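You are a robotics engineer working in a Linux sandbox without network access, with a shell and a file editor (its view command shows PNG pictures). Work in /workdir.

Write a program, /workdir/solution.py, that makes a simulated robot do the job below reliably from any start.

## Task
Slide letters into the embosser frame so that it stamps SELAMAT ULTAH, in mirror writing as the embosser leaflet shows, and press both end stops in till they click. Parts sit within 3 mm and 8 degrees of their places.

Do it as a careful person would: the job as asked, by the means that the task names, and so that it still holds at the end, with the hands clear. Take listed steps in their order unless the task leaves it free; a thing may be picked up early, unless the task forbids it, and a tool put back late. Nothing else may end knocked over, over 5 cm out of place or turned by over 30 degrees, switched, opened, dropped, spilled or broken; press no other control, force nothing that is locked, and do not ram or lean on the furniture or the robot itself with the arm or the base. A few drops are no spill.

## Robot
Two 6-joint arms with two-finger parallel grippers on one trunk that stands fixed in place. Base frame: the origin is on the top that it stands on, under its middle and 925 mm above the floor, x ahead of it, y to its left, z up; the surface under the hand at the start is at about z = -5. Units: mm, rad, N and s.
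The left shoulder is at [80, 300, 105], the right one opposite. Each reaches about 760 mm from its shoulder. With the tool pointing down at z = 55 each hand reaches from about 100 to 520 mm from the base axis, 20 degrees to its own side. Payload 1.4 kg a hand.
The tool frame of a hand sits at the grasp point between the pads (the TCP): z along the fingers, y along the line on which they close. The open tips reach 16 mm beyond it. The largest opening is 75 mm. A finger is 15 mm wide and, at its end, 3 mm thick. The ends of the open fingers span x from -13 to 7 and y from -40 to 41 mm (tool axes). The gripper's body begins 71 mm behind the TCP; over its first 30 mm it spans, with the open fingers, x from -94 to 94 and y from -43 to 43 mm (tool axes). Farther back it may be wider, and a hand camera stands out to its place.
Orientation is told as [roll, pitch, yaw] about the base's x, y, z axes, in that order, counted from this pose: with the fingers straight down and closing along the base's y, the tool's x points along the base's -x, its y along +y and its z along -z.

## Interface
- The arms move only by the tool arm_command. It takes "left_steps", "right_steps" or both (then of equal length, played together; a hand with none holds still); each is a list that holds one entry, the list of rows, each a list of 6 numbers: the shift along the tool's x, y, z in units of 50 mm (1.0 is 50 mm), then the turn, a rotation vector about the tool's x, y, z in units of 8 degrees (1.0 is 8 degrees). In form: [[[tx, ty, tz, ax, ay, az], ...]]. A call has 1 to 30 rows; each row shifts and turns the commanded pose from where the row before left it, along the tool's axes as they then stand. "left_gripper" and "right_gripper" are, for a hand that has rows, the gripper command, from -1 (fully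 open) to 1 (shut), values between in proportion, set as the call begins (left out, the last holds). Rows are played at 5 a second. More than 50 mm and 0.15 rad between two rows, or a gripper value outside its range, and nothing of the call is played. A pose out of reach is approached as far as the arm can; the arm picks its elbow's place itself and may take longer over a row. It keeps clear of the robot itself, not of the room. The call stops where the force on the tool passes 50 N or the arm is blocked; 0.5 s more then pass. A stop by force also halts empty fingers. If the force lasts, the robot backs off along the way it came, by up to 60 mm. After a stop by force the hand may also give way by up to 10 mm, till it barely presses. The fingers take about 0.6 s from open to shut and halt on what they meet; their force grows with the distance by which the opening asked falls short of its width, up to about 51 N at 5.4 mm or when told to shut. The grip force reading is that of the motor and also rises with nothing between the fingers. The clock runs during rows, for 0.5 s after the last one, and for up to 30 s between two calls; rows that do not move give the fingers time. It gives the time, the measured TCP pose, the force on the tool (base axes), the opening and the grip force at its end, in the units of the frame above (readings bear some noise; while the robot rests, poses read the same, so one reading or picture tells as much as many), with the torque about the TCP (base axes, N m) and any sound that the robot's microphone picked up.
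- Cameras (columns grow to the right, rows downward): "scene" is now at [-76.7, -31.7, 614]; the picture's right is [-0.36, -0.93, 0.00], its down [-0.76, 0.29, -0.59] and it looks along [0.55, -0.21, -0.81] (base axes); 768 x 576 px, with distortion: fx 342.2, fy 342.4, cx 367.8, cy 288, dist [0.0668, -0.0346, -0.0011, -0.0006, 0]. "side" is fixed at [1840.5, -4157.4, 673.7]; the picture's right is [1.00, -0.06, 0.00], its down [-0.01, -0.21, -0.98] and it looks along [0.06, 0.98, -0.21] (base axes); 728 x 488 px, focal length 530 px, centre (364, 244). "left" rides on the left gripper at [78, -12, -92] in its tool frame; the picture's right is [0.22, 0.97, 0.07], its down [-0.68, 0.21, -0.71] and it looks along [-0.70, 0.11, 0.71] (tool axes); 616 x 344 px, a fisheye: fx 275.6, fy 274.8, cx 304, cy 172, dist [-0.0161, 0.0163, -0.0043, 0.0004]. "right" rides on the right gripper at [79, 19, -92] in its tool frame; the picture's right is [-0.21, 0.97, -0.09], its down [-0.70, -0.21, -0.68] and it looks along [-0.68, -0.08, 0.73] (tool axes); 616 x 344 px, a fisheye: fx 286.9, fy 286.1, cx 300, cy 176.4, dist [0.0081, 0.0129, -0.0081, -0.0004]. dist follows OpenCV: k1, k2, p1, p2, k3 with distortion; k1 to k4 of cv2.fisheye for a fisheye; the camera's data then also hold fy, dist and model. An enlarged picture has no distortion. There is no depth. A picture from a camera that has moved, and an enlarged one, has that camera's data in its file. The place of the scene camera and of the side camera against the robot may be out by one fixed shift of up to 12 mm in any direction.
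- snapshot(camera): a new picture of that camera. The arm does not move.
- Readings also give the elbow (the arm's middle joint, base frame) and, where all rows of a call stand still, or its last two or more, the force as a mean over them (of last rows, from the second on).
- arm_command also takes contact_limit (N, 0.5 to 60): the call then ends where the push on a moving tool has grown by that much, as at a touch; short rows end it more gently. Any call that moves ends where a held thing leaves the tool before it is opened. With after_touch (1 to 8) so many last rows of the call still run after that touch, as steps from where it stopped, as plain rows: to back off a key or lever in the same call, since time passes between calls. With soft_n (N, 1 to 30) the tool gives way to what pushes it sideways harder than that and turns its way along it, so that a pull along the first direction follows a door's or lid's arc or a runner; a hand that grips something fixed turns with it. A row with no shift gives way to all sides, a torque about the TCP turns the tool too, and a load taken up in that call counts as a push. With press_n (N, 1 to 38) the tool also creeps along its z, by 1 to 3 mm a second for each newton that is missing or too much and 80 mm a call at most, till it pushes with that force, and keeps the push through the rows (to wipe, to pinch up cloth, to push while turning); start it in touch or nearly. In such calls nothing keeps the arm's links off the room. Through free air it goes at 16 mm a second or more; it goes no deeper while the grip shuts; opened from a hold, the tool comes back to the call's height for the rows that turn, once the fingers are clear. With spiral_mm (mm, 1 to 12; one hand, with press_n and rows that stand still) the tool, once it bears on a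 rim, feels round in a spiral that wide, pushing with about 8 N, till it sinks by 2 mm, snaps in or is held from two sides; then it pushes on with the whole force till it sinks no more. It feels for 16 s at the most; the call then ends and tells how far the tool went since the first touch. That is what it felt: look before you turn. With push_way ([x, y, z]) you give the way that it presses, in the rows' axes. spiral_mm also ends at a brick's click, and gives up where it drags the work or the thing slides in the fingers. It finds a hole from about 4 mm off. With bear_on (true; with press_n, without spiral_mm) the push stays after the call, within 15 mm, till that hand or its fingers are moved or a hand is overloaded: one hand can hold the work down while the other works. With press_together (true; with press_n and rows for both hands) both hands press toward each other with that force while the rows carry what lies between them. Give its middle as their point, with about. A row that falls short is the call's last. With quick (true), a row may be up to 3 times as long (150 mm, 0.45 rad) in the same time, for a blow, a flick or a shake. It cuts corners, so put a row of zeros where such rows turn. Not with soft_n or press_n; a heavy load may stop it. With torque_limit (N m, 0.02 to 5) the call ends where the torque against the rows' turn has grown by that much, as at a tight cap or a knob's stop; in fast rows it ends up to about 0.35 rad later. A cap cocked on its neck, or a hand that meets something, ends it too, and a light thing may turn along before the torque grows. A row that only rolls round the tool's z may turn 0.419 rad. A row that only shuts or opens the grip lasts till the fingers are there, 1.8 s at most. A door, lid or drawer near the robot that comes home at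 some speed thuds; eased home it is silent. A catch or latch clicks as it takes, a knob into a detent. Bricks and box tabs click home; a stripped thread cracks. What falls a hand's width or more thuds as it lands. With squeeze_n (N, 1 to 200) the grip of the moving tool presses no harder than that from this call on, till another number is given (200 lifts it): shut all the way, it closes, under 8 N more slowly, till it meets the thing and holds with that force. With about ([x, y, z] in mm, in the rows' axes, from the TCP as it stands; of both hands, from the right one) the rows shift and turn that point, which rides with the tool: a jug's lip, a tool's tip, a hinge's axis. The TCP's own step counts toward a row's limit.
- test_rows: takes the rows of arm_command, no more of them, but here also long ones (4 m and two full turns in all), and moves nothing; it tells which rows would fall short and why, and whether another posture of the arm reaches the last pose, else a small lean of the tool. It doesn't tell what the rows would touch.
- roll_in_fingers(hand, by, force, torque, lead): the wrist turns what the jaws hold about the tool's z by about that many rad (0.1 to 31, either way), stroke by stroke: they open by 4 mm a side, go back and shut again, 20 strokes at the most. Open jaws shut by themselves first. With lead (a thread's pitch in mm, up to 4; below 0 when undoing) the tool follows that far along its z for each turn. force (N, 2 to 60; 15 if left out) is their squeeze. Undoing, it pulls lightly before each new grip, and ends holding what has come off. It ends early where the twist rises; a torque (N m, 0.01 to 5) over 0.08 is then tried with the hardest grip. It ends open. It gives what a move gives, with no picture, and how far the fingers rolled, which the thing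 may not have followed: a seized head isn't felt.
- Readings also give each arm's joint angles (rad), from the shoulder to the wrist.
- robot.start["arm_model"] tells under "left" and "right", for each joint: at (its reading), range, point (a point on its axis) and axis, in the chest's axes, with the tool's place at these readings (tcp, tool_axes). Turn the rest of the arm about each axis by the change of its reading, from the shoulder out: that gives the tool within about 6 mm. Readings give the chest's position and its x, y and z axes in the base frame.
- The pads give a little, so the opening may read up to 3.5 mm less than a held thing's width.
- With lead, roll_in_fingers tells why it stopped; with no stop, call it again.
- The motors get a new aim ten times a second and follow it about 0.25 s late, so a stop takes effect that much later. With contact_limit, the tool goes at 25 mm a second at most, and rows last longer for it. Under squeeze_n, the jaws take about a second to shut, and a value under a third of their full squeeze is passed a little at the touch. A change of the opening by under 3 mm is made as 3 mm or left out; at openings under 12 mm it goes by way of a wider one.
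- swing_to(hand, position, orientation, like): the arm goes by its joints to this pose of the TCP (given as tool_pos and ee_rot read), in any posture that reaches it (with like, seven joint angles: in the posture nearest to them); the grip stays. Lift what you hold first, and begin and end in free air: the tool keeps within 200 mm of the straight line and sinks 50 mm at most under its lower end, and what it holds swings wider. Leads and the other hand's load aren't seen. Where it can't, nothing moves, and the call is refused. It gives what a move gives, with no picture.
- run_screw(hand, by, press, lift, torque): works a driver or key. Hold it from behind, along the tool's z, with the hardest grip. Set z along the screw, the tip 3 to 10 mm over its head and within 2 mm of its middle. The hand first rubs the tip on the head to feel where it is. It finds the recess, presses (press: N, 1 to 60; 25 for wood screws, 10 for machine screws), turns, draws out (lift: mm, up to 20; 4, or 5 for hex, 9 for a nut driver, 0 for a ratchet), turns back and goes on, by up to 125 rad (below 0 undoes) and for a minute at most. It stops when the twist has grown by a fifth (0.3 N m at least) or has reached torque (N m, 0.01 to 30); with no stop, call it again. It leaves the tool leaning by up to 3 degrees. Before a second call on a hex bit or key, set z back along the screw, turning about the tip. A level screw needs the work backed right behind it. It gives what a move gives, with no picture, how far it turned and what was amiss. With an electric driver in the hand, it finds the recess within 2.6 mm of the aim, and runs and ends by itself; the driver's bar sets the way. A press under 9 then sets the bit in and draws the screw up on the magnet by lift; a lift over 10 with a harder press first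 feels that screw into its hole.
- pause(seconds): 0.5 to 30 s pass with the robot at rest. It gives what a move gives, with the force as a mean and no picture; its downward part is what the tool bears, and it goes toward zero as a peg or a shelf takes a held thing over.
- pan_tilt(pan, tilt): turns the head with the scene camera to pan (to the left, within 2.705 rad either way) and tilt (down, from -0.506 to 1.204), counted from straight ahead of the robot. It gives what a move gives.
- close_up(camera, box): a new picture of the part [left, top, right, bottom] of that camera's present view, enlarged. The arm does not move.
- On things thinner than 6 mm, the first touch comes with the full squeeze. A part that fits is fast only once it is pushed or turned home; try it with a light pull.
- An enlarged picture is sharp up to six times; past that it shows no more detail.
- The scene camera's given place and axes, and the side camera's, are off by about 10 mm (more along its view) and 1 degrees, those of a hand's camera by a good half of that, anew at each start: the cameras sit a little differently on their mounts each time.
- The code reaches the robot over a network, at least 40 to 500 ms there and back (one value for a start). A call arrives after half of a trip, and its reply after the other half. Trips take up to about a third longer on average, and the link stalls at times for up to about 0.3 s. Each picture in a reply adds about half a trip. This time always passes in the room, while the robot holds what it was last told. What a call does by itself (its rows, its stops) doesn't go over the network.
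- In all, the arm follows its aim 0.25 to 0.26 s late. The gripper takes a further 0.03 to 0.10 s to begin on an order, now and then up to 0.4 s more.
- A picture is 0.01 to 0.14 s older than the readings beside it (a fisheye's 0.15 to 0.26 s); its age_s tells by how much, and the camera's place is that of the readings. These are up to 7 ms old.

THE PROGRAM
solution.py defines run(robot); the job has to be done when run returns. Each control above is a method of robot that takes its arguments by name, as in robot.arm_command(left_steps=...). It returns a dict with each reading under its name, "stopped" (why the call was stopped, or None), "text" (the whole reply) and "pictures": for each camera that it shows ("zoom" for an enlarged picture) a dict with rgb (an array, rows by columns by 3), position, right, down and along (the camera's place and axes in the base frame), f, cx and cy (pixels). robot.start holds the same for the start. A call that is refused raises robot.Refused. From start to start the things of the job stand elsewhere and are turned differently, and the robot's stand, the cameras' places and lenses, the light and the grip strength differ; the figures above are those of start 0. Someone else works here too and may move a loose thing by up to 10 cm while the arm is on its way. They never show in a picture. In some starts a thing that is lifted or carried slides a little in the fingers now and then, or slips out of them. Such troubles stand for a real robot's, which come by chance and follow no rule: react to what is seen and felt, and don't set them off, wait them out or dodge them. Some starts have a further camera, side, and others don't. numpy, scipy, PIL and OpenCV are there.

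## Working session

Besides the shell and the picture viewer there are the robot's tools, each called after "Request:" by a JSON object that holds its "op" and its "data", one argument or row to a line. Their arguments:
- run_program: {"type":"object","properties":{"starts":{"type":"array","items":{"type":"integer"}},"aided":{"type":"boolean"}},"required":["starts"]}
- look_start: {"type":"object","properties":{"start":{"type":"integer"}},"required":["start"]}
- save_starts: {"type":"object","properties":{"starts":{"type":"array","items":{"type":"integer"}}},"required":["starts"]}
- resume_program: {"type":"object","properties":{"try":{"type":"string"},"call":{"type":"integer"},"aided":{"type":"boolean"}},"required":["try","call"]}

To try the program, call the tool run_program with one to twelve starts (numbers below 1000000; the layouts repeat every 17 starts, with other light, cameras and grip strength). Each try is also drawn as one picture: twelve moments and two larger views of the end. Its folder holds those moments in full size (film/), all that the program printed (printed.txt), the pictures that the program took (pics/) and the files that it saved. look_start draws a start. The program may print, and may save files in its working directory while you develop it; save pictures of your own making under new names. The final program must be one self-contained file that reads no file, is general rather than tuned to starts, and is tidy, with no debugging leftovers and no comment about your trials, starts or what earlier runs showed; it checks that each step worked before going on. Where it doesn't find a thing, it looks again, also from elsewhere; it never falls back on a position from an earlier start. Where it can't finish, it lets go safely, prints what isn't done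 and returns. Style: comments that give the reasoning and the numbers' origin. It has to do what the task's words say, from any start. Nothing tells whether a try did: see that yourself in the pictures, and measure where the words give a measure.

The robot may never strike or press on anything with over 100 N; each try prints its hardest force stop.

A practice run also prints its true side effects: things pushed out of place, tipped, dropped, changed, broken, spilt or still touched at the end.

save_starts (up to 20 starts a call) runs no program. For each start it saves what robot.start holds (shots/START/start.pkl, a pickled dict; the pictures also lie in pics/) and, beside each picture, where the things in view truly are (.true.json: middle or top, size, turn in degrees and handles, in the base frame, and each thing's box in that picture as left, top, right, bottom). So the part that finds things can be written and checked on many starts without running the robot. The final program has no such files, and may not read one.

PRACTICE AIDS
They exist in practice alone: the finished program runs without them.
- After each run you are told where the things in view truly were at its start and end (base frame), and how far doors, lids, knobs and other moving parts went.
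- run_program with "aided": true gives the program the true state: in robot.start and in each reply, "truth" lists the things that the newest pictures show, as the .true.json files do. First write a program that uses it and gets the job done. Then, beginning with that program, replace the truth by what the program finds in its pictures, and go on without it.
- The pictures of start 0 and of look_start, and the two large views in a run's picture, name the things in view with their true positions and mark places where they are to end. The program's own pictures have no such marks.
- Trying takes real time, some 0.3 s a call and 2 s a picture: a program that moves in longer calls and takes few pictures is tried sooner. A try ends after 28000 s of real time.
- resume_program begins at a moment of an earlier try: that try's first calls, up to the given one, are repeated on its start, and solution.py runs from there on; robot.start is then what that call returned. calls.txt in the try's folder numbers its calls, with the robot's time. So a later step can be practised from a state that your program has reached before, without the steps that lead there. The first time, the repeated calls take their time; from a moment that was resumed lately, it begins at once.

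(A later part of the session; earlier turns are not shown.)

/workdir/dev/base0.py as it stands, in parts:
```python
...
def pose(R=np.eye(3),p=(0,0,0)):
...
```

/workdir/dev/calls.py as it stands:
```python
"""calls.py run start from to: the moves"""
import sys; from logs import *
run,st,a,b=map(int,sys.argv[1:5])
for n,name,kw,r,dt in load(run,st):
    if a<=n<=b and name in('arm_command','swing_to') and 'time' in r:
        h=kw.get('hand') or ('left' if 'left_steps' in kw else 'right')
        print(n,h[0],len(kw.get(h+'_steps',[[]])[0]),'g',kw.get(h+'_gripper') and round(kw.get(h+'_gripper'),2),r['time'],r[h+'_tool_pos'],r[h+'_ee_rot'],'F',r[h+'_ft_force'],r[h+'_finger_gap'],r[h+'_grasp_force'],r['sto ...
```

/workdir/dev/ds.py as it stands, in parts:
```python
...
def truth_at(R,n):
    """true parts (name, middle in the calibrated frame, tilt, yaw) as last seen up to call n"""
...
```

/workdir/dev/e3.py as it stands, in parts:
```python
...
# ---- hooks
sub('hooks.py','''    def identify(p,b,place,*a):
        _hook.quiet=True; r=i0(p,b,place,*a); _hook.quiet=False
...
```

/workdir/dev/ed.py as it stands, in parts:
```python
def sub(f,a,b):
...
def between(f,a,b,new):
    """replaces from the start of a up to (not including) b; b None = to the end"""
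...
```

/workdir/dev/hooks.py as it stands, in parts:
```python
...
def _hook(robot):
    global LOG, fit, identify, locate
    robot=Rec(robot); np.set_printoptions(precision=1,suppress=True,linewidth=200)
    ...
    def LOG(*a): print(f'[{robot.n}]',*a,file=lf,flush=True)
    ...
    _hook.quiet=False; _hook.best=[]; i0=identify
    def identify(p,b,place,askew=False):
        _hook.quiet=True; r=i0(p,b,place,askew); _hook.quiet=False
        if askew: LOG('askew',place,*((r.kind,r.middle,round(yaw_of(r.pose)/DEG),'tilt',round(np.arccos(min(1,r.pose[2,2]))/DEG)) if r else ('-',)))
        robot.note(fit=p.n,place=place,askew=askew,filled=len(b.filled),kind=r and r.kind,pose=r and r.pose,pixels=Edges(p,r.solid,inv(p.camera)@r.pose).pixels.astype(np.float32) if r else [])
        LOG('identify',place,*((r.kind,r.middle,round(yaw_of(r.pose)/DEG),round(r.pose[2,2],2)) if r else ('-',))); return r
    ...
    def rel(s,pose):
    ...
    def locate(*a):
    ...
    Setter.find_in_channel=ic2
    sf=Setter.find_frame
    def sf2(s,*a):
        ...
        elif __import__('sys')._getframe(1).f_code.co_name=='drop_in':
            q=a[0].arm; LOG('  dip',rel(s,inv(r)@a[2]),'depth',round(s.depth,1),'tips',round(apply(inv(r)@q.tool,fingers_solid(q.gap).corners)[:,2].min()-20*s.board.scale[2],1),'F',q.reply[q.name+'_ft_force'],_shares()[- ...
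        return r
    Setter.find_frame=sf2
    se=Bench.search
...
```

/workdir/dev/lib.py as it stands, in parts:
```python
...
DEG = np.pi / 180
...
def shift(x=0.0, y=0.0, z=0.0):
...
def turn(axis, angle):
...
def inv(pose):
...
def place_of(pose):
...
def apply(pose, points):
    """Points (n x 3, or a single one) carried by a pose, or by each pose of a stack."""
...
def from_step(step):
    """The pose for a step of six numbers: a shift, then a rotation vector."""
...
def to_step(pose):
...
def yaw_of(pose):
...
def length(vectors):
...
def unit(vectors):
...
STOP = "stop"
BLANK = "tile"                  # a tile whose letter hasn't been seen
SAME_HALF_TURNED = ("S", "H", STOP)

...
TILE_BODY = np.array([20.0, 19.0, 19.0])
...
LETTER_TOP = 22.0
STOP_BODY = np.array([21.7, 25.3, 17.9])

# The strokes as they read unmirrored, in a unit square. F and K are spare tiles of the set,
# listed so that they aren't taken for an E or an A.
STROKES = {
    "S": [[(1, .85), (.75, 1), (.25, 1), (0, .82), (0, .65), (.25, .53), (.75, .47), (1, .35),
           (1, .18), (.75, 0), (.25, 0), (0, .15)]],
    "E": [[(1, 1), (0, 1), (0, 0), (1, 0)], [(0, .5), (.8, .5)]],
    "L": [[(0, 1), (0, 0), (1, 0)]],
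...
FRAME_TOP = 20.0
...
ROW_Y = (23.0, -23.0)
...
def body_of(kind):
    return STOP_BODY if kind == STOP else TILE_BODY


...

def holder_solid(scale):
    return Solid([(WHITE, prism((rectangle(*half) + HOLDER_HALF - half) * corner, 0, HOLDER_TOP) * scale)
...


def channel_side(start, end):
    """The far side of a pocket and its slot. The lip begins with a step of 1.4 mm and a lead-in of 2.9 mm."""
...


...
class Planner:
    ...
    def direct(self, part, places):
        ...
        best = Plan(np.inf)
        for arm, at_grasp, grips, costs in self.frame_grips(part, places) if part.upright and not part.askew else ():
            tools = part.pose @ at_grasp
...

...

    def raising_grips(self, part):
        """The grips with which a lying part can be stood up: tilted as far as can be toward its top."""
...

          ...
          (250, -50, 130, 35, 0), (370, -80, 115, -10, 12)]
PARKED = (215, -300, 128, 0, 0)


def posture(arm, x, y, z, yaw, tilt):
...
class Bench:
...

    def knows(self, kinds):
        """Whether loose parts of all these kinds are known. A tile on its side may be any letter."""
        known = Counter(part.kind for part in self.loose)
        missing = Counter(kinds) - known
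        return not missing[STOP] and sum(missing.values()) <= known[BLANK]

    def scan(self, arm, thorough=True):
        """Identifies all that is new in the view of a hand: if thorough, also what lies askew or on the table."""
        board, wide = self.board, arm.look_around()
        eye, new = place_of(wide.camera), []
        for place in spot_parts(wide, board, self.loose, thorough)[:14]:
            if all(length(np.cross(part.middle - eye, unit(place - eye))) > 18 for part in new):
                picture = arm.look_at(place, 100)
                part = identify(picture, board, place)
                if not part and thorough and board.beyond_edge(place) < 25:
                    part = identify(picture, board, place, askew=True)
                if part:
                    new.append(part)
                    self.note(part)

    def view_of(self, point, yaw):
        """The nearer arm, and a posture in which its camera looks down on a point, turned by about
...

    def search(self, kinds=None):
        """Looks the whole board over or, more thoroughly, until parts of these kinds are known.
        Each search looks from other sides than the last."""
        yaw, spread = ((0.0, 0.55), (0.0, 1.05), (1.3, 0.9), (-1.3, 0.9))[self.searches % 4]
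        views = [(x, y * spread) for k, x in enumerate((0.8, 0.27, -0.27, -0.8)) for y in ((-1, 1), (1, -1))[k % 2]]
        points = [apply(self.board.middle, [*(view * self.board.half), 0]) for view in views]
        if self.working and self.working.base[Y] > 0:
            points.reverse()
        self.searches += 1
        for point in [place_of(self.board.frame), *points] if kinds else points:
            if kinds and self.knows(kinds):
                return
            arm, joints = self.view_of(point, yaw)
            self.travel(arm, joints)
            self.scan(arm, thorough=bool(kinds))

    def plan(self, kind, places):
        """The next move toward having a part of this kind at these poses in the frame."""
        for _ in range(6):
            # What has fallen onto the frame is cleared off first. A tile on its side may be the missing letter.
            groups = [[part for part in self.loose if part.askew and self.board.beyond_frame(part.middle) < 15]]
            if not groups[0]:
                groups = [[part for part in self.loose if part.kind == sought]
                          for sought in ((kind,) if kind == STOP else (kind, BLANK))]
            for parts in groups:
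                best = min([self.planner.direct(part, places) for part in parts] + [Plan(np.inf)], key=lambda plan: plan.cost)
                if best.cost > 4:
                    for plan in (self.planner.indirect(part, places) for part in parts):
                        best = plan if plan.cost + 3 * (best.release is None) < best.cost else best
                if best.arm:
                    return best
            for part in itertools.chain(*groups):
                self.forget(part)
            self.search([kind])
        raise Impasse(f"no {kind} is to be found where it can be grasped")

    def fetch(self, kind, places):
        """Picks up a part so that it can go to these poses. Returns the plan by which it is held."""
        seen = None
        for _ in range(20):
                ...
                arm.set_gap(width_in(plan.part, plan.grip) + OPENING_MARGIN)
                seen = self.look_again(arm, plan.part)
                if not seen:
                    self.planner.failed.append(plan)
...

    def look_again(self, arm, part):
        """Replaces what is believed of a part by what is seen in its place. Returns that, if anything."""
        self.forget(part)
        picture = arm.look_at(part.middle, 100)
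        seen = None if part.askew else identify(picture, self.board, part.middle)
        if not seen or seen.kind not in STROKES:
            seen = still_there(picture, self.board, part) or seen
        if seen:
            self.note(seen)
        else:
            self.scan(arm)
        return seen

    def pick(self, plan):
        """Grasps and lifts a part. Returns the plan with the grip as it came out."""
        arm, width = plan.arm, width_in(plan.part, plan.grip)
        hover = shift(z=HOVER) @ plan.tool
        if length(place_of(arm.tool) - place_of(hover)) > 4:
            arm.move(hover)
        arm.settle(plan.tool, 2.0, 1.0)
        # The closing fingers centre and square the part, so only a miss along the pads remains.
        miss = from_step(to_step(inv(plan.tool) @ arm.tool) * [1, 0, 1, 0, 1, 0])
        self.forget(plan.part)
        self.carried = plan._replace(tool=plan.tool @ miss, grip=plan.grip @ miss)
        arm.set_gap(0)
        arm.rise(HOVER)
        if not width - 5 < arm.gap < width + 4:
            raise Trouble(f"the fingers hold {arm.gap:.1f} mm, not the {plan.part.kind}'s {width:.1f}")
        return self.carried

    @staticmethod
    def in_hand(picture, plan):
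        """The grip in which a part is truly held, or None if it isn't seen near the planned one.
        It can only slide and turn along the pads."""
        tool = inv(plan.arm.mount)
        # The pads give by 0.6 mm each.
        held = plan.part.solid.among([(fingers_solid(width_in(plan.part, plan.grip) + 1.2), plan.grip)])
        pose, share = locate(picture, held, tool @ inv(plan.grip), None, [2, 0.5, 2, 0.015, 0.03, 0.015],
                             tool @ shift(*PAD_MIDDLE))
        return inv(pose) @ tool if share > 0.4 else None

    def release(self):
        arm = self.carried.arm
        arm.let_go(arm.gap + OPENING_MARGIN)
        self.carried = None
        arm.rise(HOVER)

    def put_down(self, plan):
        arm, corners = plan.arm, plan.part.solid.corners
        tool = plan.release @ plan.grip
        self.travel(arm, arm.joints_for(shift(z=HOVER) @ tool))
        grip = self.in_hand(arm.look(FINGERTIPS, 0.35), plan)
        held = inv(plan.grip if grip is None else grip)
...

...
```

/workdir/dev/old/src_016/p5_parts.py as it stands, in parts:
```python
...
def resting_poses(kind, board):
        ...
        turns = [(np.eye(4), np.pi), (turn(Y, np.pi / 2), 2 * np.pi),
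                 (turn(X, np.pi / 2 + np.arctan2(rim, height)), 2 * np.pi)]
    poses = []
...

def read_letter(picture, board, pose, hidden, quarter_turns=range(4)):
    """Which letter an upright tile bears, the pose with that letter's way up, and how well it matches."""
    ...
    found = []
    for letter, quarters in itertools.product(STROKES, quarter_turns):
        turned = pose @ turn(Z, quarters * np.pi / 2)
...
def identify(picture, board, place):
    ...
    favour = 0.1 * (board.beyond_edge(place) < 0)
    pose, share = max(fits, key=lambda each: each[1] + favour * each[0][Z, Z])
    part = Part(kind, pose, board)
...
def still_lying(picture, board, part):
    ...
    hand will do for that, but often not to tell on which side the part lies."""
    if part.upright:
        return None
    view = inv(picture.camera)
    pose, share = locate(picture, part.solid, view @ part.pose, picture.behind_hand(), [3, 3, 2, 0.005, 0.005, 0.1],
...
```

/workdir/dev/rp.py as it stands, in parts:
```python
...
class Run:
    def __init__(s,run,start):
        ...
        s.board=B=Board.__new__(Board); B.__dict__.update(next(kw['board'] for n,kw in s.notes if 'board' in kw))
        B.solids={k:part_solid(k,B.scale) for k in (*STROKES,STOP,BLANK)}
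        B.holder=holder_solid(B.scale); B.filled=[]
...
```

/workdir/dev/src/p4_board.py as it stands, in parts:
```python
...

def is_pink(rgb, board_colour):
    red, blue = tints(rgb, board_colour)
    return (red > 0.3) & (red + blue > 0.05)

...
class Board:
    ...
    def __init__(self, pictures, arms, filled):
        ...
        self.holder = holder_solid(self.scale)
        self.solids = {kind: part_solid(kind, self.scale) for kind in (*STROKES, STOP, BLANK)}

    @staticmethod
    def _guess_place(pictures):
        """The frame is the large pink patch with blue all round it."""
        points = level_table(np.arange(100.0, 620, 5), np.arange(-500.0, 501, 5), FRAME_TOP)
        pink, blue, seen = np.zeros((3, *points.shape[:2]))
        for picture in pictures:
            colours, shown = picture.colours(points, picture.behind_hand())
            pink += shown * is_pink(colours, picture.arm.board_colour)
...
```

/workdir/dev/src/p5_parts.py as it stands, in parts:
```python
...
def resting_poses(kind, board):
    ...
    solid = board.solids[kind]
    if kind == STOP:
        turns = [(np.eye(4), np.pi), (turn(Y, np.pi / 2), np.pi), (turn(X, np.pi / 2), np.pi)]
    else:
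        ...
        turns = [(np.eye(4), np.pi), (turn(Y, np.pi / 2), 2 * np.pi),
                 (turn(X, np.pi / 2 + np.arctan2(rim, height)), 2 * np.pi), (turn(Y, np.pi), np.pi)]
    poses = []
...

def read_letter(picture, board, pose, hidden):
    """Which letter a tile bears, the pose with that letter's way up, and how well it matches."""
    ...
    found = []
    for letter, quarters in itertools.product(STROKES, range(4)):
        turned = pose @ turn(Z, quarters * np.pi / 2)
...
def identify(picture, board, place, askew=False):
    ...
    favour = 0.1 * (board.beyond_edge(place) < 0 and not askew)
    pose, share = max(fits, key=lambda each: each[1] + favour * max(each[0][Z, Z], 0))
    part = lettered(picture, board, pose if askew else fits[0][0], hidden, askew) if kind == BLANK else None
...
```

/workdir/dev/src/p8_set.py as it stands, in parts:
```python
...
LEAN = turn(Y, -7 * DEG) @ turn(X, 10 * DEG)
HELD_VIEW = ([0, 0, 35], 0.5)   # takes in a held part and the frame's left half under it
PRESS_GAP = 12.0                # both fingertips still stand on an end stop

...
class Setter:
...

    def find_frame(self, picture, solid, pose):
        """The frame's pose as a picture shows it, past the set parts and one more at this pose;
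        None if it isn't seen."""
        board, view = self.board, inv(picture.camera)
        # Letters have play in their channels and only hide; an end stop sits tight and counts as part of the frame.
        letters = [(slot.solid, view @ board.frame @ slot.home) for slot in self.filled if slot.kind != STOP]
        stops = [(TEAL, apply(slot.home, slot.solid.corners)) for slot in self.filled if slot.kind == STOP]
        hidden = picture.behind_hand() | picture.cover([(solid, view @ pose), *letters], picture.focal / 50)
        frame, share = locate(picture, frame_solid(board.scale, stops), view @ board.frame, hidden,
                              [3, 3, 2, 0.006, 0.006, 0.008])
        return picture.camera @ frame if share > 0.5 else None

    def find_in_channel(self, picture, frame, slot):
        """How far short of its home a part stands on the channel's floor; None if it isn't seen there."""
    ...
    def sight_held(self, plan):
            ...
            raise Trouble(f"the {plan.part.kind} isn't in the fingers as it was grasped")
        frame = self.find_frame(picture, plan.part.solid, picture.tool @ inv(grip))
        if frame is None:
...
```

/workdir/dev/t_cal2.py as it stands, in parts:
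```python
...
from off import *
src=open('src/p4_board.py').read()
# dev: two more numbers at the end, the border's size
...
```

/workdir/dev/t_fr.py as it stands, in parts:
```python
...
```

```bash
cd /workdir/dev && for s in 3 9 16 11 0 13 5; do echo "== $s"; ./lg 17 $s | grep -E "presser|heard|click" | tr '\n' ' '; echo; done; cat ../runs/017_start{3,9,16,11,0,13,5,7,1}/dev.txt | grep " dip " | sed 's/[][,]/ /g' | awk '{printf "%s %s %s | %s %s | d %s tips %s Fz %s sh %s\n",$3,$4,$5,$6,$7,$10,$12,$16,$17}' | sort -k3 -n -r > /tmp/dips; wc -l /tmp/dips; head -22 /tmp/dips; echo; sort -k11 -n /tmp/dips | head -8; sort -k15 -n /tmp/dips | head -3
```

```text
== 3
[324] presser right tilt 0 yaw -30 leeway 0.29 [332] heard: snap [-0.7, -1.3, 24.5] [626] presser right tilt 0 yaw 0 leeway 0.35 [636] heard: snap [0.0, -0.8, 25.2] 
== 9
[335] presser right tilt 0 yaw 120 leeway 0.28 [341] heard: snap [0.8, -0.4, 15.1] [519] heard: snap [-2.7, 2.9, 6.4] [523] presser right tilt 0 yaw 90 leeway 0.31 
== 16
[386] presser right tilt 0 yaw 150 leeway 0.25 [393] heard: snap [-1.5, -1.3, 14.1] [667] presser left tilt 0 yaw -150 leeway 0.26 [673] heard: snap [0.1, -0.9, 15.1] 
== 11
[328] presser right tilt 0 yaw 150 leeway 0.21 [338] heard: snap [-1.0, -1.1, 25.5] [564] presser left tilt 0 yaw -150 leeway 0.31 [570] heard: snap [-0.7, 1.0, 14.5] 
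== 0
[418] presser right tilt 0 yaw 90 leeway 0.36 [425] heard: snap [-0.5, -2.5, 24.2] 
== 13
[376] presser left tilt 0 yaw 30 leeway 0.3 [385] heard: snap [-1.0, -0.3, 26.3] 
== 5
[950] presser right tilt 0 yaw 120 leeway 0.27  self.bench.travel(arm, arm.joints_for(shift(z=HOVER) @ presser)) 
99 /tmp/dips
-7.5 -2.9 6.1 | -0.2 1.4 | d 5.4 tips 9.2 Fz 6.2 sh 0.95
-2.3 -2.5 5.8 | -0.3 0.6 | d 7.0 tips 8.9 Fz 6.3 sh 0.82
-3.6 -2.7 5.7 | -0.2 1.6 | d 6.6 tips 9.0 Fz 8.0 sh 0.89
-0.9 -0.4 2.1 | 0.4 0.1 | d 5.5 tips 7.3 Fz 5.0 sh 0.87
0.5 0. 1.8 | -0. 0.1 | d 5.5 tips 5.3 Fz 4.9 sh 0.91
0.4 0.4 1.7 | 0.1 0. | d 7.5 tips 8.1 Fz 9.5 sh 0.92
0.4 -0.3 1.4 | 0.3 0.1 | d 5.4 tips 5.0 Fz 5.1 sh 0.93
-0.2 0. 1.4 | -0.3 0.1 | d 5.8 tips 3.9 Fz 8.9 sh 0.95
-0.1 0.1 1.4 | -0. 0.2 | d 7.5 tips 3.3 Fz 7.4 sh 0.92
-0.1 -0.2 1.4 | 0.3 0.3 | d 5.7 tips 5.4 Fz 5.9 sh 0.85
0. -0.1 1.3 | 0.1 0.4 | d 5.8 tips 8.0 Fz 6.0 sh 0.92
-1.7 -0.6 1.3 | -0.3 0.7 | d 6.4 tips 3.3 Fz 6.3 sh 0.77
0.2 -0.2 1.1 | 0. 0.2 | d 7.0 tips 3.9 Fz 6.0 sh 0.82
-0.9 -0.6 1.1 | 0.1 0.3 | d 5.5 tips 2.8 Fz 6.8 sh 0.94
1.4 -0.5 0.9 | 0.4 -0.6 | d 5.8 tips 3.5 Fz 6.5 sh 0.85
-2.2 -0.3 0.9 | -0.1 0.5 | d 5.8 tips 6.8 Fz 3.9 sh 0.88
0.4 -0.2 0.7 | -0.1 -0.2 | d 5.7 tips 4.4 Fz 4.6 sh 0.94
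-1. 0.1 0.7 | -0.1 0.2 | d 5.5 tips 1.2 Fz 9.1 sh 0.95
0.8 -0.1 0.6 | -0.1 -0.7 | d 7.0 tips 4.2 Fz 4.7 sh 0.89
0.2 0.1 0.6 | -0.1 -0.1 | d 5.4 tips 3.8 Fz 6.3 sh 0.94
-1.9 -0.4 0.6 | 0.1 0.9 | d 7.5 tips 4.2 Fz 5.3 sh 0.85
-1.3 -0.5 0.6 | 0.2 0.5 | d 5.8 tips 3.4 Fz 6.3 sh 0.9

0.1 0.2 -1. | -0.2 0. | d 5.4 tips -0.7 Fz 3.5 sh 0.86
-1.2 -0.3 -0.2 | 0.1 0.8 | d 7.0 tips 0.3 Fz 7.3 sh 0.92
-1.1 0.8 -1.6 | 0.1 0.4 | d 6.6 tips 1.1 Fz 4.1 sh 0.87
-1. 0.1 0.7 | -0.1 0.2 | d 5.5 tips 1.2 Fz 9.1 sh 0.95
-1.5 -0.5 0.4 | -0. 0.6 | d 5.5 tips 1.4 Fz 5.7 sh 0.8
-1.8 -0.3 -0.5 | -0.2 0.5 | d 5.4 tips 1.4 Fz 5.9 sh 0.89
-0.5 -0.2 -0.3 | -0.1 -0.1 | d 7.0 tips 1.5 Fz 8.2 sh 0.87
-1.2 0.9 -1.6 | 0.3 0.4 | d 6.6 tips 1.5 Fz 6.6 sh 0.88
-0.5 -0.2 -0.3 | -0.1 -0.1 | d 6.4 tips 3.2 Fz 4.9 sh 0.75
-1.7 -0.6 1.3 | -0.3 0.7 | d 6.4 tips 3.3 Fz 6.3 sh 0.77
0.3 0.2 -1.4 | -0.1 -0. | d 6.4 tips 2.8 Fz 4.7 sh 0.77
```

```bash
cd /workdir/dev && sed -n '/^\[3[6-9][0-9]\]/,/^\[510\]/p' ../runs/017_start3/dev.txt | grep -v "\] -$" | grep -v held | cut -c1-150 | head -40; python t_fr.py 17 3 360 500 "letter l"
```

```text
[362]   part U right 0.2 [-0.2  0.5 -1.1 -0.   1.   0.1] [0.94, 0.91, 0.57]
[362] search ['L'] 1
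[387] askew [172.1  37.6   9.7] L [162.8  53.   -4.1] -66 tilt 91
[387] identify [172.1  37.6   9.7] L [162.8  53.   -4.1] -66 -0.01
[388] askew [178.1  63.6   9.7] tile [194.1  72.7   2.1] 133 tilt 75
[388] identify [178.1  63.6   9.7] tile [194.1  72.7   2.1] 133 0.25
[389] askew [182.1  13.6   9.7] tile [194.2  41.5   3.3] 87 tilt 76
[389] identify [182.1  13.6   9.7] tile [194.2  41.5   3.3] 87 0.25
[389] known AFHKLTstt
[393] pick L left [162.8  47.4  19.8] tilt 14 cost 15.9 to [310.9  50.8  10.5]
[397]   gap 18.4
[404] identify [302.5  42.3  10.5] tile [303.8  42.1  11.2] -138 0.01
[408] identify [303.7  42.   11.2] tile [312.5  49.5  12.3] 132 -0.21
[408] pick L right [300.5  38.5  26.3] tilt 35 cost 0.9 to [286.2  91.8   3.8]
[412] TROUBLE the fingers hold 25.3 mm, not the L's 19.2
[420] identify [283.6  93.5  12.7] L [291.   91.6  14.9] -40 1.0
[421] search ['L', 'T', 'A', 'H', 'stop'] 2
[421] known AFHKLTstt
[424] identify [291.   91.6  14.9] L [296.3  88.6  10.4] -40 1.0
[424] pick L left [294.6  90.   28.6] tilt 8 cost 0.3 to frame
[429]   gap 18.2
[436]   dip [-1.1 -0.5  0.2 -0.4 -0.2  0. ] depth 7.0 tips 4.2 F [-1.2, 1.5, 4.3] 0.83
[442]   part L left 85.2 [-1.2 -0.2  0.2  0.1 -0.5 -0.1] [0.83, 0.76, 0.61]
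[451]   part L left 0.4 [-1.1  0.5  0.9  2.1  1.4  0.7] [0.83, 0.7, 0.55]
[454] identify [505.   13.7   6.2] T [504.    9.6   9.8] 66 1.0
[454] pick T left [499.6  11.6  27.1] tilt 21 cost 0.4 to [304.1  44.1   0.2]
[465]   gap 19.6
[474] askew [319.4  69.7   9.7] tile [321.   77.6  14.9] 86 tilt 131
[474] identify [319.4  69.7   9.7] tile [321.   77.6  14.9] 86 -0.65
[481] identify [199.3  72.5   9.7] tile [197.5  77.9  10.6] -172 -1.0
[492] identify [130.5  93.7   9.7] tile [129.9  92.1   1.9] -97 -1.0
[497] pick tile right [136.9  90.6  19.2] tilt 35 cost 1.6 to [296.3  48.6  15.8]
[501]   gap 19.6
[508] identify [303.5  44.7  12.6] tile [302.2  46.9  16.8] 61 -0.21
[511] identify [302.2  46.9  16.8] tile [301.3  47.7  13.4] 61 -0.21
[514] identify [301.2  47.7  13.5] tile [295.8  49.4  14.7] 61 -0.21
[514] pick tile right [308.4  41.1  27.7] tilt 35 cost 2.5 to [238.   91.    7.2]
[518]   gap 19.3
[526] identify [233.8  93.2  15.3] T [238.2  90.1  13.2] -121 1.0
[528] identify [238.2  90.1  13.2] T [244.   90.5  12.2] -121 1.0
396 letter l tile [166.  48.   0.  75.  90.]
397 letter l tile [164.  51.  25.  80.  90.]
398 letter l tile [305.  43.  35.  73.  90.]
400 letter l tile [309.  43.  13.  54.  90.]
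401 letter l tile [309.  43.  13.  51.  90.]
402 letter l tile [ 309.   43.   13. -146.   90.]
411 letter l tile [309.  43.  13. -46.  90.]
412 letter l tile [310.  44.  37.  -3.  90.]
413 letter l tile [311.  45.  61.   9.  90.]
414 letter l tile [295.  92.  42. -41.  21.]
416 letter l tile [294.  92.  17. -41.  21.]
418 letter l tile [301.  89.  14. -40.   0.]
429 letter l tile [302.  88.  39. -40.   0.]
430 letter l tile [312. -60.  56. -90.  12.]
432 letter l tile [310. -58.  38. -90.  13.]
434 letter l tile [313. -67.  33. -90.  14.]
435 letter l tile [308. -62.  27. -89.   2.]
445 letter l tile [309. -84.  27. -90.   0.]
446 letter l tile [ 309. -106.   27.  -90.    0.]
447 letter l tile [ 309. -127.   27.  -90.    0.]
448 letter l tile [ 309. -148.   27.  -89.    0.]
```

```bash
cd /workdir/dev && python t_fr.py 17 3 452 480 "letter t" | tail -12; python calls.py 17 3 453 474 | cut -c1-140; python show.py 17 3 4 350 454 467 472 474
```

```text
465 letter t tile [507.  12.  41.  66.   1.]
466 letter t tile [306.  43.  40. 140.   1.]
468 letter t tile [307.  43.  14. 140.   1.]
470 letter t tile [305.  42.  21. 127.  33.]
471 letter t tile [305.  41.  47. 127.  33.]
475 letter t tile [326.  84.  54. -34.  19.]
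478 letter t tile [207.  79.  36. 100.  65.]
453 l 1 g 0.17 628.0 [507.4, 14.3, 46.2] [0.012, -0.386, -0.47] F [1.3, -0.4, 0.6] 31.1 0.0 
455 l 2 g None 629.7 [503.9, 8.4, 51.9] [0.023, -0.386, -0.471] F [-4.5, 3.2, -1.7] 31.1 0.1 
456 l 3 g None 630.9 [504.1, 8.7, 24.9] [0.023, -0.382, -0.468] F [4.0, -3.0, 0.2] 31.1 0.1 
457 l 2 g None 631.8 [503.3, 9.0, 26.3] [0.024, -0.379, -0.473] F [-1.1, 1.2, -0.8] 31.1 0.2 
458 l 2 g None 632.8 [507.4, 6.3, 31.8] [0.021, -0.405, -0.471] F [0.0, -0.9, -0.7] 31.1 0.1 
459 l 2 g None 633.8 [505.1, 6.7, 33.1] [0.019, -0.395, -0.466] F [-4.4, 3.5, -1.1] 31.1 0.0 
460 l 2 g None 634.7 [505.1, 9.9, 26.0] [0.026, -0.382, -0.47] F [-4.2, 2.7, -0.4] 31.1 0.0 
461 l 2 g None 635.7 [504.0, 9.0, 25.1] [0.021, -0.386, -0.466] F [3.7, -2.2, -0.8] 31.1 0.0 
462 l 2 g None 636.7 [503.7, 10.2, 24.1] [0.023, -0.38, -0.469] F [0.5, 0.4, 0.2] 31.1 0.1 
463 l 2 g None 637.7 [503.0, 10.2, 26.5] [0.019, -0.377, -0.468] F [-2.9, 2.4, -1.2] 31.1 0.1 
464 l 1 g 1.0 638.6 [502.9, 10.0, 26.6] [0.023, -0.379, -0.47] F [-1.1, 1.4, 1.0] 19.6 55.8 
465 l 4 g None 640.0 [503.1, 11.1, 53.3] [0.021, -0.379, -0.468] F [-9.2, 5.1, -1.9] 19.6 55.9 
466 l 17 g None 644.0 [301.0, 35.2, 51.6] [-0.004, -0.355, 0.831] F [-0.7, 0.9, 1.2] 19.3 56.2 
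468 l 4 g None 645.5 [300.9, 34.1, 25.1] [-0.002, -0.362, 0.827] F [0.5, 0.0, 1.3] 19.3 55.9 
469 l 2 g None 646.5 [301.3, 35.1, 25.4] [0.0, -0.361, 0.829] F [0.0, 1.1, -0.3] 19.3 56.3 
470 l 1 g 0.19 647.5 [301.6, 34.9, 25.6] [-0.004, -0.361, 0.831] F [0.0, -0.3, -0.5] 30.4 0.2 
471 l 4 g None 648.9 [302.5, 34.6, 52.1] [-0.004, -0.361, 0.831] F [0.4, 1.0, -1.6] 30.4 0.1 
```

View /workdir/view/a.png

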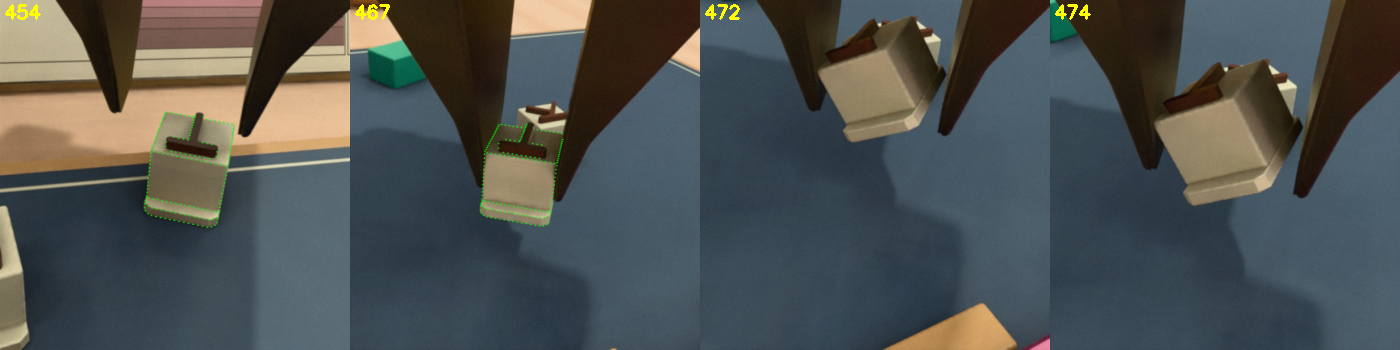

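```bash
cd /workdir/dev
cp old/src_016/p5_parts.py src/p5_parts.py
cat > e4.py <<'E'
from ed import *
# ---- p1
sub('p1','''SAME_HALF_TURNED =''','''FALLEN = "fallen part"          # one that lies askew on or against the frame
SAME_HALF_TURNED =''')
sub('p1','''STOP_BODY = np.array([21.7, 25.3, 17.9])
''','''STOP_BODY = np.array([21.7, 25.3, 17.9])
FALLEN_BODY = np.array([29.0, 29.0, 32.0])  # about the room that a part takes up, however it lies
''')
sub('p1','return STOP_BODY if kind == STOP else TILE_BODY','return {STOP: STOP_BODY, FALLEN: FALLEN_BODY}.get(kind, TILE_BODY)')
sub('p1','''    if kind == STOP:
        return Solid([(TEAL''','''    if kind in (STOP, FALLEN):
        return Solid([(TEAL''')
between('p1','def holder_solid(scale):','def channel_side','''def blocks_solid(scale):
    return Solid([(WHITE, prism((rectangle(*half) + HOLDER_HALF - half) * corner, 0, HOLDER_TOP) * scale)
                  for corner in rectangle(1, 1) for half in (HOLDER_BLOCK / 2, HOLDER_BLOCK[::-1] / 2)])


def holder_solid(scale):
    """The room that the frame takes up, with its corner blocks and both rows filled."""
    rows = np.array([ROW_END[0], ROW_Y[0] + TILE_BODY[Y] / 2])
    return Solid([(WHITE, prism(rectangle(*half), 0, top) * scale)
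                  for half, top in ((HOLDER_HALF, HOLDER_TOP), (FRAME_HALF, FRAME_TOP), (rows, FILLED_TOP))])


''')
# ---- p4
sub('p4','(*STROKES, STOP, BLANK)','(*STROKES, STOP, BLANK, FALLEN)')
open('src/p4_board.py','a').write('''
    def find_frame(self, picture, solid, pose):
        """The frame's pose as a close-up shows it, past the set parts and one more at this pose;
        None if it isn't seen."""
        view = inv(picture.camera)
        # Letters have play in their channels and only hide; an end stop sits tight and counts as part of the frame.
        letters = [(slot.solid, view @ self.frame @ slot.home) for slot in self.filled if slot.kind != STOP]
        stops = [(TEAL, apply(slot.home, slot.solid.corners)) for slot in self.filled if slot.kind == STOP]
        hidden = picture.behind_hand() | picture.cover([(solid, view @ pose), *letters], picture.focal / 50)
        frame, share = locate(picture, frame_solid(self.scale, stops), view @ self.frame, hidden,
                              [3, 3, 2, 0.006, 0.006, 0.008])
        return picture.camera @ frame if share > 0.5 else None
''')
between('p8','    def find_frame(','    def find_in_channel','')
s=open('src/p8_set.py').read().replace('self.find_frame(','self.board.find_frame('); open('src/p8_set.py','w').write(s)
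sub('p8','HELD_VIEW = ([0, 0, 35], 0.5)   # takes in a held part and the frame\'s left half under it\n','')
# ---- p5
sub('p5','''np.arctan2(rim, height)), 2 * np.pi)]''','''np.arctan2(rim, height)), 2 * np.pi), (turn(Y, np.pi), np.pi)]''')
sub('p5','def read_letter(picture, board, pose, hidden, quarter_turns=range(4)):','def read_letter(picture, board, pose, hidden):')
sub('p5','itertools.product(STROKES, quarter_turns)','itertools.product(STROKES, range(4))')
sub('p5','favour * each[0][Z, Z])','favour * max(each[0][Z, Z], 0))')
open('src/p5_parts.py','a').write('''

def find_fallen(pictures, board, known):
    """A part that lies on or against the frame, or None. It may be turned any way, so only its
    middle is found: the place that wide pictures from all sides show neither pink nor blue, though
    nothing known is there."""
    half_x, half_y = HOLDER_HALF + 15
    points = apply(board.frame, np.stack(np.meshgrid(np.arange(-half_x, half_x, 2), np.arange(-half_y, half_y, 2),
                                                     np.arange(10, FILLED_TOP + 14, 2)), -1) * board.scale)
    points = points.reshape(len(points), -1, 3)
    things = [(blocks_solid(board.scale), board.seat), *board.set_parts] + [(part.solid, part.pose) for part in known]
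    votes, views = np.zeros((2, *points.shape[:2]))
    for picture in pictures:
        view, board_colour = inv(picture.camera), picture.arm.board_colour
        per_mm = picture.focal / length(place_of(view @ board.frame))
        # A letter's strokes may look pink too, but are thin.
        pink = cv2.morphologyEx(is_pink(picture.rgb, board_colour, 0).astype(np.uint8), cv2.MORPH_OPEN, np.ones((7, 7)))
        new = 1.0 - picture.cover([(solid, view @ pose) for solid, pose in things], per_mm)
        shown = 1.0 - picture.behind_hand()
        vote = np.where(pink | is_blue(picture.rgb, board_colour), -1, new) * shown
        pixels = picture.pixels(apply(view, points))
        for total, image in ((votes, vote), (views, shown)):
            total += read(cv2.GaussianBlur(image, (0, 0), 6 * per_mm), pixels) * picture.inside(pixels)
    score = votes / (views + 0.5) * (views > 1.7)
    if score.max() < 0.25:
        return None
    x, y, z = apply(inv(board.frame), points[np.unravel_index(score.argmax(), score.shape)])
    return Part(FALLEN, board.frame @ shift(x, y, z - FALLEN_BODY[Z] * board.scale[Z] / 2), board)
''')
sub('p4','''def is_pink(rgb, board_colour):
    red, blue = tints(rgb, board_colour)
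    return (red > 0.3) &''','''def is_pink(rgb, board_colour, least_red=0.3):
    red, blue = tints(rgb, board_colour)
    return (red > least_red) &''')
# ---- p6
sub('p6','if part.upright and not part.askew else ():','if part.upright and part.kind != FALLEN else ():')
between('p6','''    @staticmethod
    def loose_grips''','    def raising_grips','''    @staticmethod
    def loose_grips(part, tilts):
        """Grips on any two opposite faces of a part that stand about upright."""
        closings = [way for way in (*np.eye(3), *-np.eye(3)) if abs(part.pose[Z, :3] @ way) < 0.35]
        return grips_for(part, closings, tilts, part.size[Z] / 2 if part.upright else 6.0)

''')
sub('p6','''        if part.upright:
            options = [(grips, lambda _: spots, to_frame)]
''','''        if part.kind == FALLEN:
            # It is grasped as low as the frame allows, and across the channels if possible: closing
            # along them, the fingers could push its foot under the lips.
            options = [(shift(z=up) @ grips[(np.abs(grips[:, X, Y]) > 0.5) == along], lambda _: spots,
                        0.1 * to_frame + 0.7 * up + 2 * along) for up in (-3, 0, 3, 6) for along in (False, True)]
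        elif part.upright:
            options = [(grips, lambda _: spots, to_frame)]
''')
# ---- p7
sub('p7','''PARKED = (215, -300, 128, 0, 0)
''','''PARKED = (215, -300, 128, 0, 0)
HELD_VIEW = ([0, 0, 35], 0.5)   # takes in a held part and half of the frame under it
''')
between('p7','    def knows(','    def view_of','''    def knows(self, kinds):
        """Whether loose parts of all these kinds are known. A tile on its side may be any letter."""
        known = Counter(part.kind for part in self.loose)
        missing = Counter(kinds) - known
        return not missing[STOP] and sum(missing.values()) <= known[BLANK]

    def scan(self, arm, on_table=True):
        """Identifies all that is new in the view of a hand. Returns the picture of that view."""
        wide = arm.look_around()
        eye, new = place_of(wide.camera), []
        for place in spot_parts(wide, self.board, self.loose, on_table)[:14]:
            if all(length(np.cross(part.middle - eye, unit(place - eye))) > 18 for part in new):
                part = identify(arm.look_at(place, 100), self.board, place)
                if part and self.board.beyond_frame(part.middle) > 5:
                    new.append(part)
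                    self.note(part)
        return wide

''')
between('p7','    def search(self, kinds=None):','    def fetch(','''    def search(self, kinds=None):
        """Looks the board over. If kinds are given it looks until such parts are known, also on the
        table round the board, and last on the frame. Each search looks from other sides than the last."""
        yaw, spread = ((0.0, 0.55), (0.0, 1.05), (1.3, 0.9), (-1.3, 0.9))[self.searches % 4]
        views = [(x, y * spread) for k, x in enumerate((0.8, 0.27, -0.27, -0.8)) for y in ((-1, 1), (1, -1))[k % 2]]
        points = [apply(self.board.middle, [*(view * self.board.half), 0]) for view in views]
        round_frame = list(apply(self.board.frame, prism(rectangle(70, 40)[[0, 3, 2, 1]], 0, 0)[::2])) if kinds else []
        if self.working and self.working.base[Y] > 0:
            points, round_frame = points[::-1], round_frame[::-1]
        self.searches += 1
        pictures = []
        for point in points + round_frame:
            if kinds and self.knows(kinds):
                return
            arm, joints = self.view_of(point, yaw)
            self.travel(arm, joints)
            pictures.append(self.scan(arm, on_table=bool(kinds)))
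        fallen = kinds and not self.knows(kinds) and find_fallen(pictures, self.board, self.loose)
        if fallen:
            self.note(fallen)

    def plan(self, kind, places):
        """The next move toward having a part of this kind at these poses in the frame."""
        for _ in range(6):
            # What has fallen onto the frame is cleared off first. A tile on its side may be the missing letter.
            kinds = (FALLEN, kind) if kind == STOP else (FALLEN, kind, BLANK)
            for sought in kinds:
                parts = [part for part in self.loose if part.kind == sought]
                best = min([self.planner.direct(part, places) for part in parts] + [Plan(np.inf)], key=lambda plan: plan.cost)
                if best.cost > 4:
                    for plan in (self.planner.indirect(part, places) for part in parts):
                        best = plan if plan.cost + 3 * (best.release is None) < best.cost else best
                if best.arm:
                    return best
            self.loose[:] = [part for part in self.loose if part.kind not in kinds]
            self.search([kind])
        raise Impasse(f"no {kind} is to be found where it can be grasped")

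''')
between('p7','    def look_again(','''    @staticmethod
    def in_hand''','''    def look_again(self, arm, part):
        """Replaces what is believed of a part by what is seen in its place. Returns that, if anything."""
        self.forget(part)
        picture = arm.look_at(part.middle, 100)
        seen = identify(picture, self.board, part.middle)
        if not seen or seen.kind not in STROKES:
            seen = still_lying(picture, self.board, part) or seen
        if seen:
            self.note(seen)
        else:
            self.scan(arm)
        return seen

    def pick(self, plan):
        """Grasps and lifts a part. Returns the plan with the grip as it came out."""
        arm, width = plan.arm, width_in(plan.part, plan.grip)
        hover = shift(z=HOVER) @ plan.tool
        if length(place_of(arm.tool) - place_of(hover)) > 4:
            arm.move(hover)
        arm.settle(plan.tool, 2.0, 1.0)
        # The closing fingers centre and square the part, so only a miss along the pads remains.
        miss = from_step(to_step(inv(plan.tool) @ arm.tool) * [1, 0, 1, 0, 1, 0])
        self.forget(plan.part)
        self.carried = plan._replace(tool=plan.tool @ miss, grip=plan.grip @ miss)
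        arm.set_gap(0)
        if plan.part.kind == FALLEN:
            self.lift_off_frame(self.carried)
        else:
            arm.rise(HOVER)
            if not width - 5 < arm.gap < width + 4:
                raise Trouble(f"the fingers hold {arm.gap:.1f} mm, not the {plan.part.kind}'s {width:.1f}")
        return self.carried

    def lift_off_frame(self, plan):
        """Lifts a fallen part, drawing it to the left in case its foot is under the lips. The frame
        is light; if it comes along all the same, it is set down again."""
        arm, grasped = plan.arm, plan.arm.tool
        pulled = arm.pressing(grasped, -1.5 * self.board.frame[:3, X])
        arm.move(pulled, shift(z=12) @ pulled, shift(z=HOVER) @ grasped, speed=30, free=False)
        if not arm.holding:
            raise Trouble("the fingers have missed the fallen part")
        frame = self.board.find_frame(arm.look(*HELD_VIEW), plan.part.solid, arm.tool @ inv(plan.grip))
        if frame is None or (frame - self.board.frame)[Z, 3] > 6:
            arm.move(grasped, speed=30, free=False)
            self.release()
            raise Trouble("the frame isn't seen to stay in its seat")

''')
sub('p7','''                seen = self.look_again(arm, plan.part)
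''','''                seen = plan.part if plan.part.kind == FALLEN else self.look_again(arm, plan.part)
''')
between('p7','    def release(self):','    def put_down','''    def release(self):
        """Lets go, and shuts the fingers above the part: it can hang crosswise between open ones."""
        arm = self.carried.arm
        arm.let_go(arm.gap + OPENING_MARGIN)
        arm.rise(HOVER)
        arm.set_gap(0)
        if arm.holding:
            raise Trouble(f"the {self.carried.part.kind} hasn't left the fingers")
        self.carried = None

''')
# ---- hooks
sub('hooks.py','''    def identify(p,b,place,askew=False):
        _hook.quiet=True; r=i0(p,b,place,askew); _hook.quiet=False
        if askew: LOG('askew',place,*((r.kind,r.middle,round(yaw_of(r.pose)/DEG),'tilt',round(np.arccos(min(1,r.pose[2,2]))/DEG)) if r else ('-',)))
        robot.note(fit=p.n,place=place,askew=askew,''','''    ff=find_fallen
    def find_fallen(ps,b,known):
        r=ff(ps,b,known); LOG('fallen',r and apply(inv(b.frame),r.middle)); robot.note(fallen=[p.n for p in ps],filled=len(b.filled),known=[(q.kind,q.pose) for q in known]); return r
    def identify(p,b,place):
        _hook.quiet=True; r=i0(p,b,place); _hook.quiet=False
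        robot.note(fit=p.n,place=place,''')
sub('hooks.py','global LOG, fit,','global LOG, find_fallen, fit,')
sub('hooks.py','sf=Setter.find_frame','sf=Board.find_frame')
sub('hooks.py','Setter.find_frame=sf2','Board.find_frame=sf2')
sub('hooks.py',"q=a[0].arm; LOG('  dip',rel(s,inv(r)@a[2]),'depth',round(s.depth,1)","q=a[0].arm; s.board=s; LOG('  dip',rel(s,inv(r)@a[2]),'depth',round(7*s.scale[2],1)")
sub('rp.py','(*STROKES,STOP,BLANK)','(*STROKES,STOP,BLANK,FALLEN)')
E
PYTHONPATH=. python e4.py; python build.py
cat > t_fall.py <<'E'
from ds import *; import sys,time,inspect
np.set_printoptions(precision=1,suppress=True,linewidth=200)
src=inspect.getsource(lib.find_fallen).replace("    if score.max() <","    global SC; SC=score.max(),views[np.unravel_index(score.argmax(), score.shape)]\n    if score.max() < -9+"); exec(src,lib.__dict__)
for run,st,a,b,k in [(16,9,403,434,10),(16,9,435,458,10),(16,9,483,505,10),(16,9,506,536,10),(16,9,564,593,10),(17,0,540,600,9),(17,0,830,900,11),(17,13,650,700,13),(17,13,700,777,13),(17,1,273,325,3)]+[(17,s,35,80,0) for s in (0,1,3,5,6,7,9,11,13,16)]+[(17,3,363,389,9),(17,7,300,400,4)]:
    R=Run(run,st); B=R.board; set_filled(B,k)
    ns=[n for n in R.pn if a<=n<=b and R.zoom[n]['f']<400]
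    T={}
    for n in range(a,b):
        for t in truth_at(R,n):
            if not any(length(t[1]-apply(q,[0,0,9]))<7 for _,q in B.set_parts): T[t[0],tuple(t[1][:2]//15)]=t
    known=[Part(t[0],shift(*t[1][:2],B.top)@turn(Z,t[3]*DEG),B) for t in T.values() if t[2]<3 and B.beyond_frame(t[1])>5]
    t0=time.time(); r=lib.find_fallen([R.pic(n) for n in ns],B,known)
    print(st,a,len(ns),'score %.2f views %.1f'%lib.SC,apply(inv(B.frame),r.middle),[(t[0],apply(inv(B.frame),t[1]),t[2]) for t in T.values() if B.beyond_frame(t[1])<30 and (t[2]>3 or B.beyond_frame(t[1])<5)][:2],round(time.time()-t0,1))
E
python t_fall.py
```

```text
9 403 9 score 0.73 views 4.0 [-38.1 -22.9  28.3] [('T', array([-42.2, -19.5,  23. ]), 16)] 0.7
9 435 8 score 0.62 views 4.0 [-41.9 -19.1  21.7] [('T', array([-42.2, -19.5,  23. ]), 16)] 0.7
9 483 8 score 0.79 views 3.0 [-40.  -22.9  28.3] [('T', array([-42.2, -19.5,  23. ]), 16)] 0.7
9 506 8 score 0.71 views 3.0 [-40.  -24.8  30. ] [('T', array([-42.2, -19.5,  23. ]), 16)] 0.7
9 564 8 score 0.69 views 2.1 [-43.8 -30.5  33.3] [('T', array([-42.2, -19.5,  23. ]), 16)] 0.7
0 540 10 score 0.55 views 4.0 [55.9 -6.5 36.5] [('L', array([56., -2., 34.]), 52)] 0.9
0 830 13 score -0.00 views 1.0 [-135.5  -81.7   10.7] [('A', array([29. , -1.5, 33. ]), 102)] 1.3
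13 650 2 score 0.23 views 2.0 [-68.  -49.6   7.7] [('A', array([-47.2, -22.2,  19. ]), 0), ('stop', array([-48.9,  53.9,  12. ]), 56)] 0.2
13 700 19 score 0.77 views 18.9 [-47.8  51.4  15.4] [('stop', array([-48.9,  53.9,  12. ]), 56)] 1.7
1 273 1 score 0.00 views 1.0 [-112.3  -67.7    9.2] [('A', array([12.7, 22.5, 23. ]), 125), ('A', array([-63.6,  21.5,  21. ]), 0)] 0.1
0 35 8 score 0.25 views 3.0 [-81.7 -58.1  10.7] [('S', array([-79.6,  25.4,  55. ]), 12)] 0.7
1 35 6 score 0.31 views 3.6 [ 67.7 -48.1   9.2] [] 0.5
3 35 8 score 0.18 views 2.0 [105.2  26.3  10. ] [] 0.7
5 35 6 score 0.14 views 2.0 [ 73.6 -50.9  11.2] [] 0.6
6 35 8 score 0.30 views 3.0 [-76.7 -54.5  10.1] [] 0.7
7 35 8 score 0.35 views 2.0 [ 96.6 -27.9  11. ] [] 0.7
9 35 8 score 0.43 views 3.0 [101.1 -26.7   8.3] [] 0.7
11 35 8 score 0.43 views 3.0 [ 92.2 -25.3   8.1] [] 0.7
13 35 8 score 0.22 views 3.0 [ 71.6 -47.8   7.7] [] 0.6
16 35 8 score 0.32 views 3.9 [-99.8 -24.9   7.9] [] 0.7
3 363 5 score 0.38 views 1.9 [ 74.9 -54.6  10. ] [] 0.4
7 300 12 score 0.00 views 0.0 [-117.1  -70.6    9.2] [] 1.2
```

```bash
cd /workdir/dev && cat > t_vote.py <<'E'
from ds import *; from mont import mont
ims=[]
for run,st,a,b,k in [(17,9,35,80,0),(17,11,35,80,0),(17,0,795,950,11),(17,1,273,700,3),(17,5,35,80,0),(17,7,35,80,0)]:
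    R=Run(run,st); B=R.board; set_filled(B,k)
    ps=[R.pic(n) for n in R.pn if a<=n<=b and R.zoom[n]['f']<400]
    ps.sort(key=lambda p:length(place_of(p.camera-B.frame)[:2])-0.5*p.camera[2,3])
    for p in ps[:2]:
        view,bc=inv(p.camera),p.arm.board_colour; per_mm=p.focal/length(place_of(view@B.frame))
        pink=cv2.morphologyEx(is_pink(p.rgb,bc,0).astype(np.uint8),cv2.MORPH_OPEN,np.ones((7,7)))
        new=1.0-p.cover([(s,view@q) for s,q in [(blocks_solid(B.scale),B.seat),*B.set_parts]],per_mm)
        vote=np.where(pink|is_blue(p.rgb,bc),-1,new)*(1.0-p.behind_hand())
        px=p.pixels(apply(view@B.frame,level_table(np.arange(-140,140,.75),np.arange(-80,80,.75),8)*B.scale))
        ims+=[np.ascontiguousarray(np.rot90(x).astype(np.uint8)) for x in (read(p.rgb,px)[...,::-1],np.dstack([read(vote,px)*127+128]*3))]
mont(ims,'/workdir/view/a.png',4)
E
python t_vote.py
```

```text
(no output)
```

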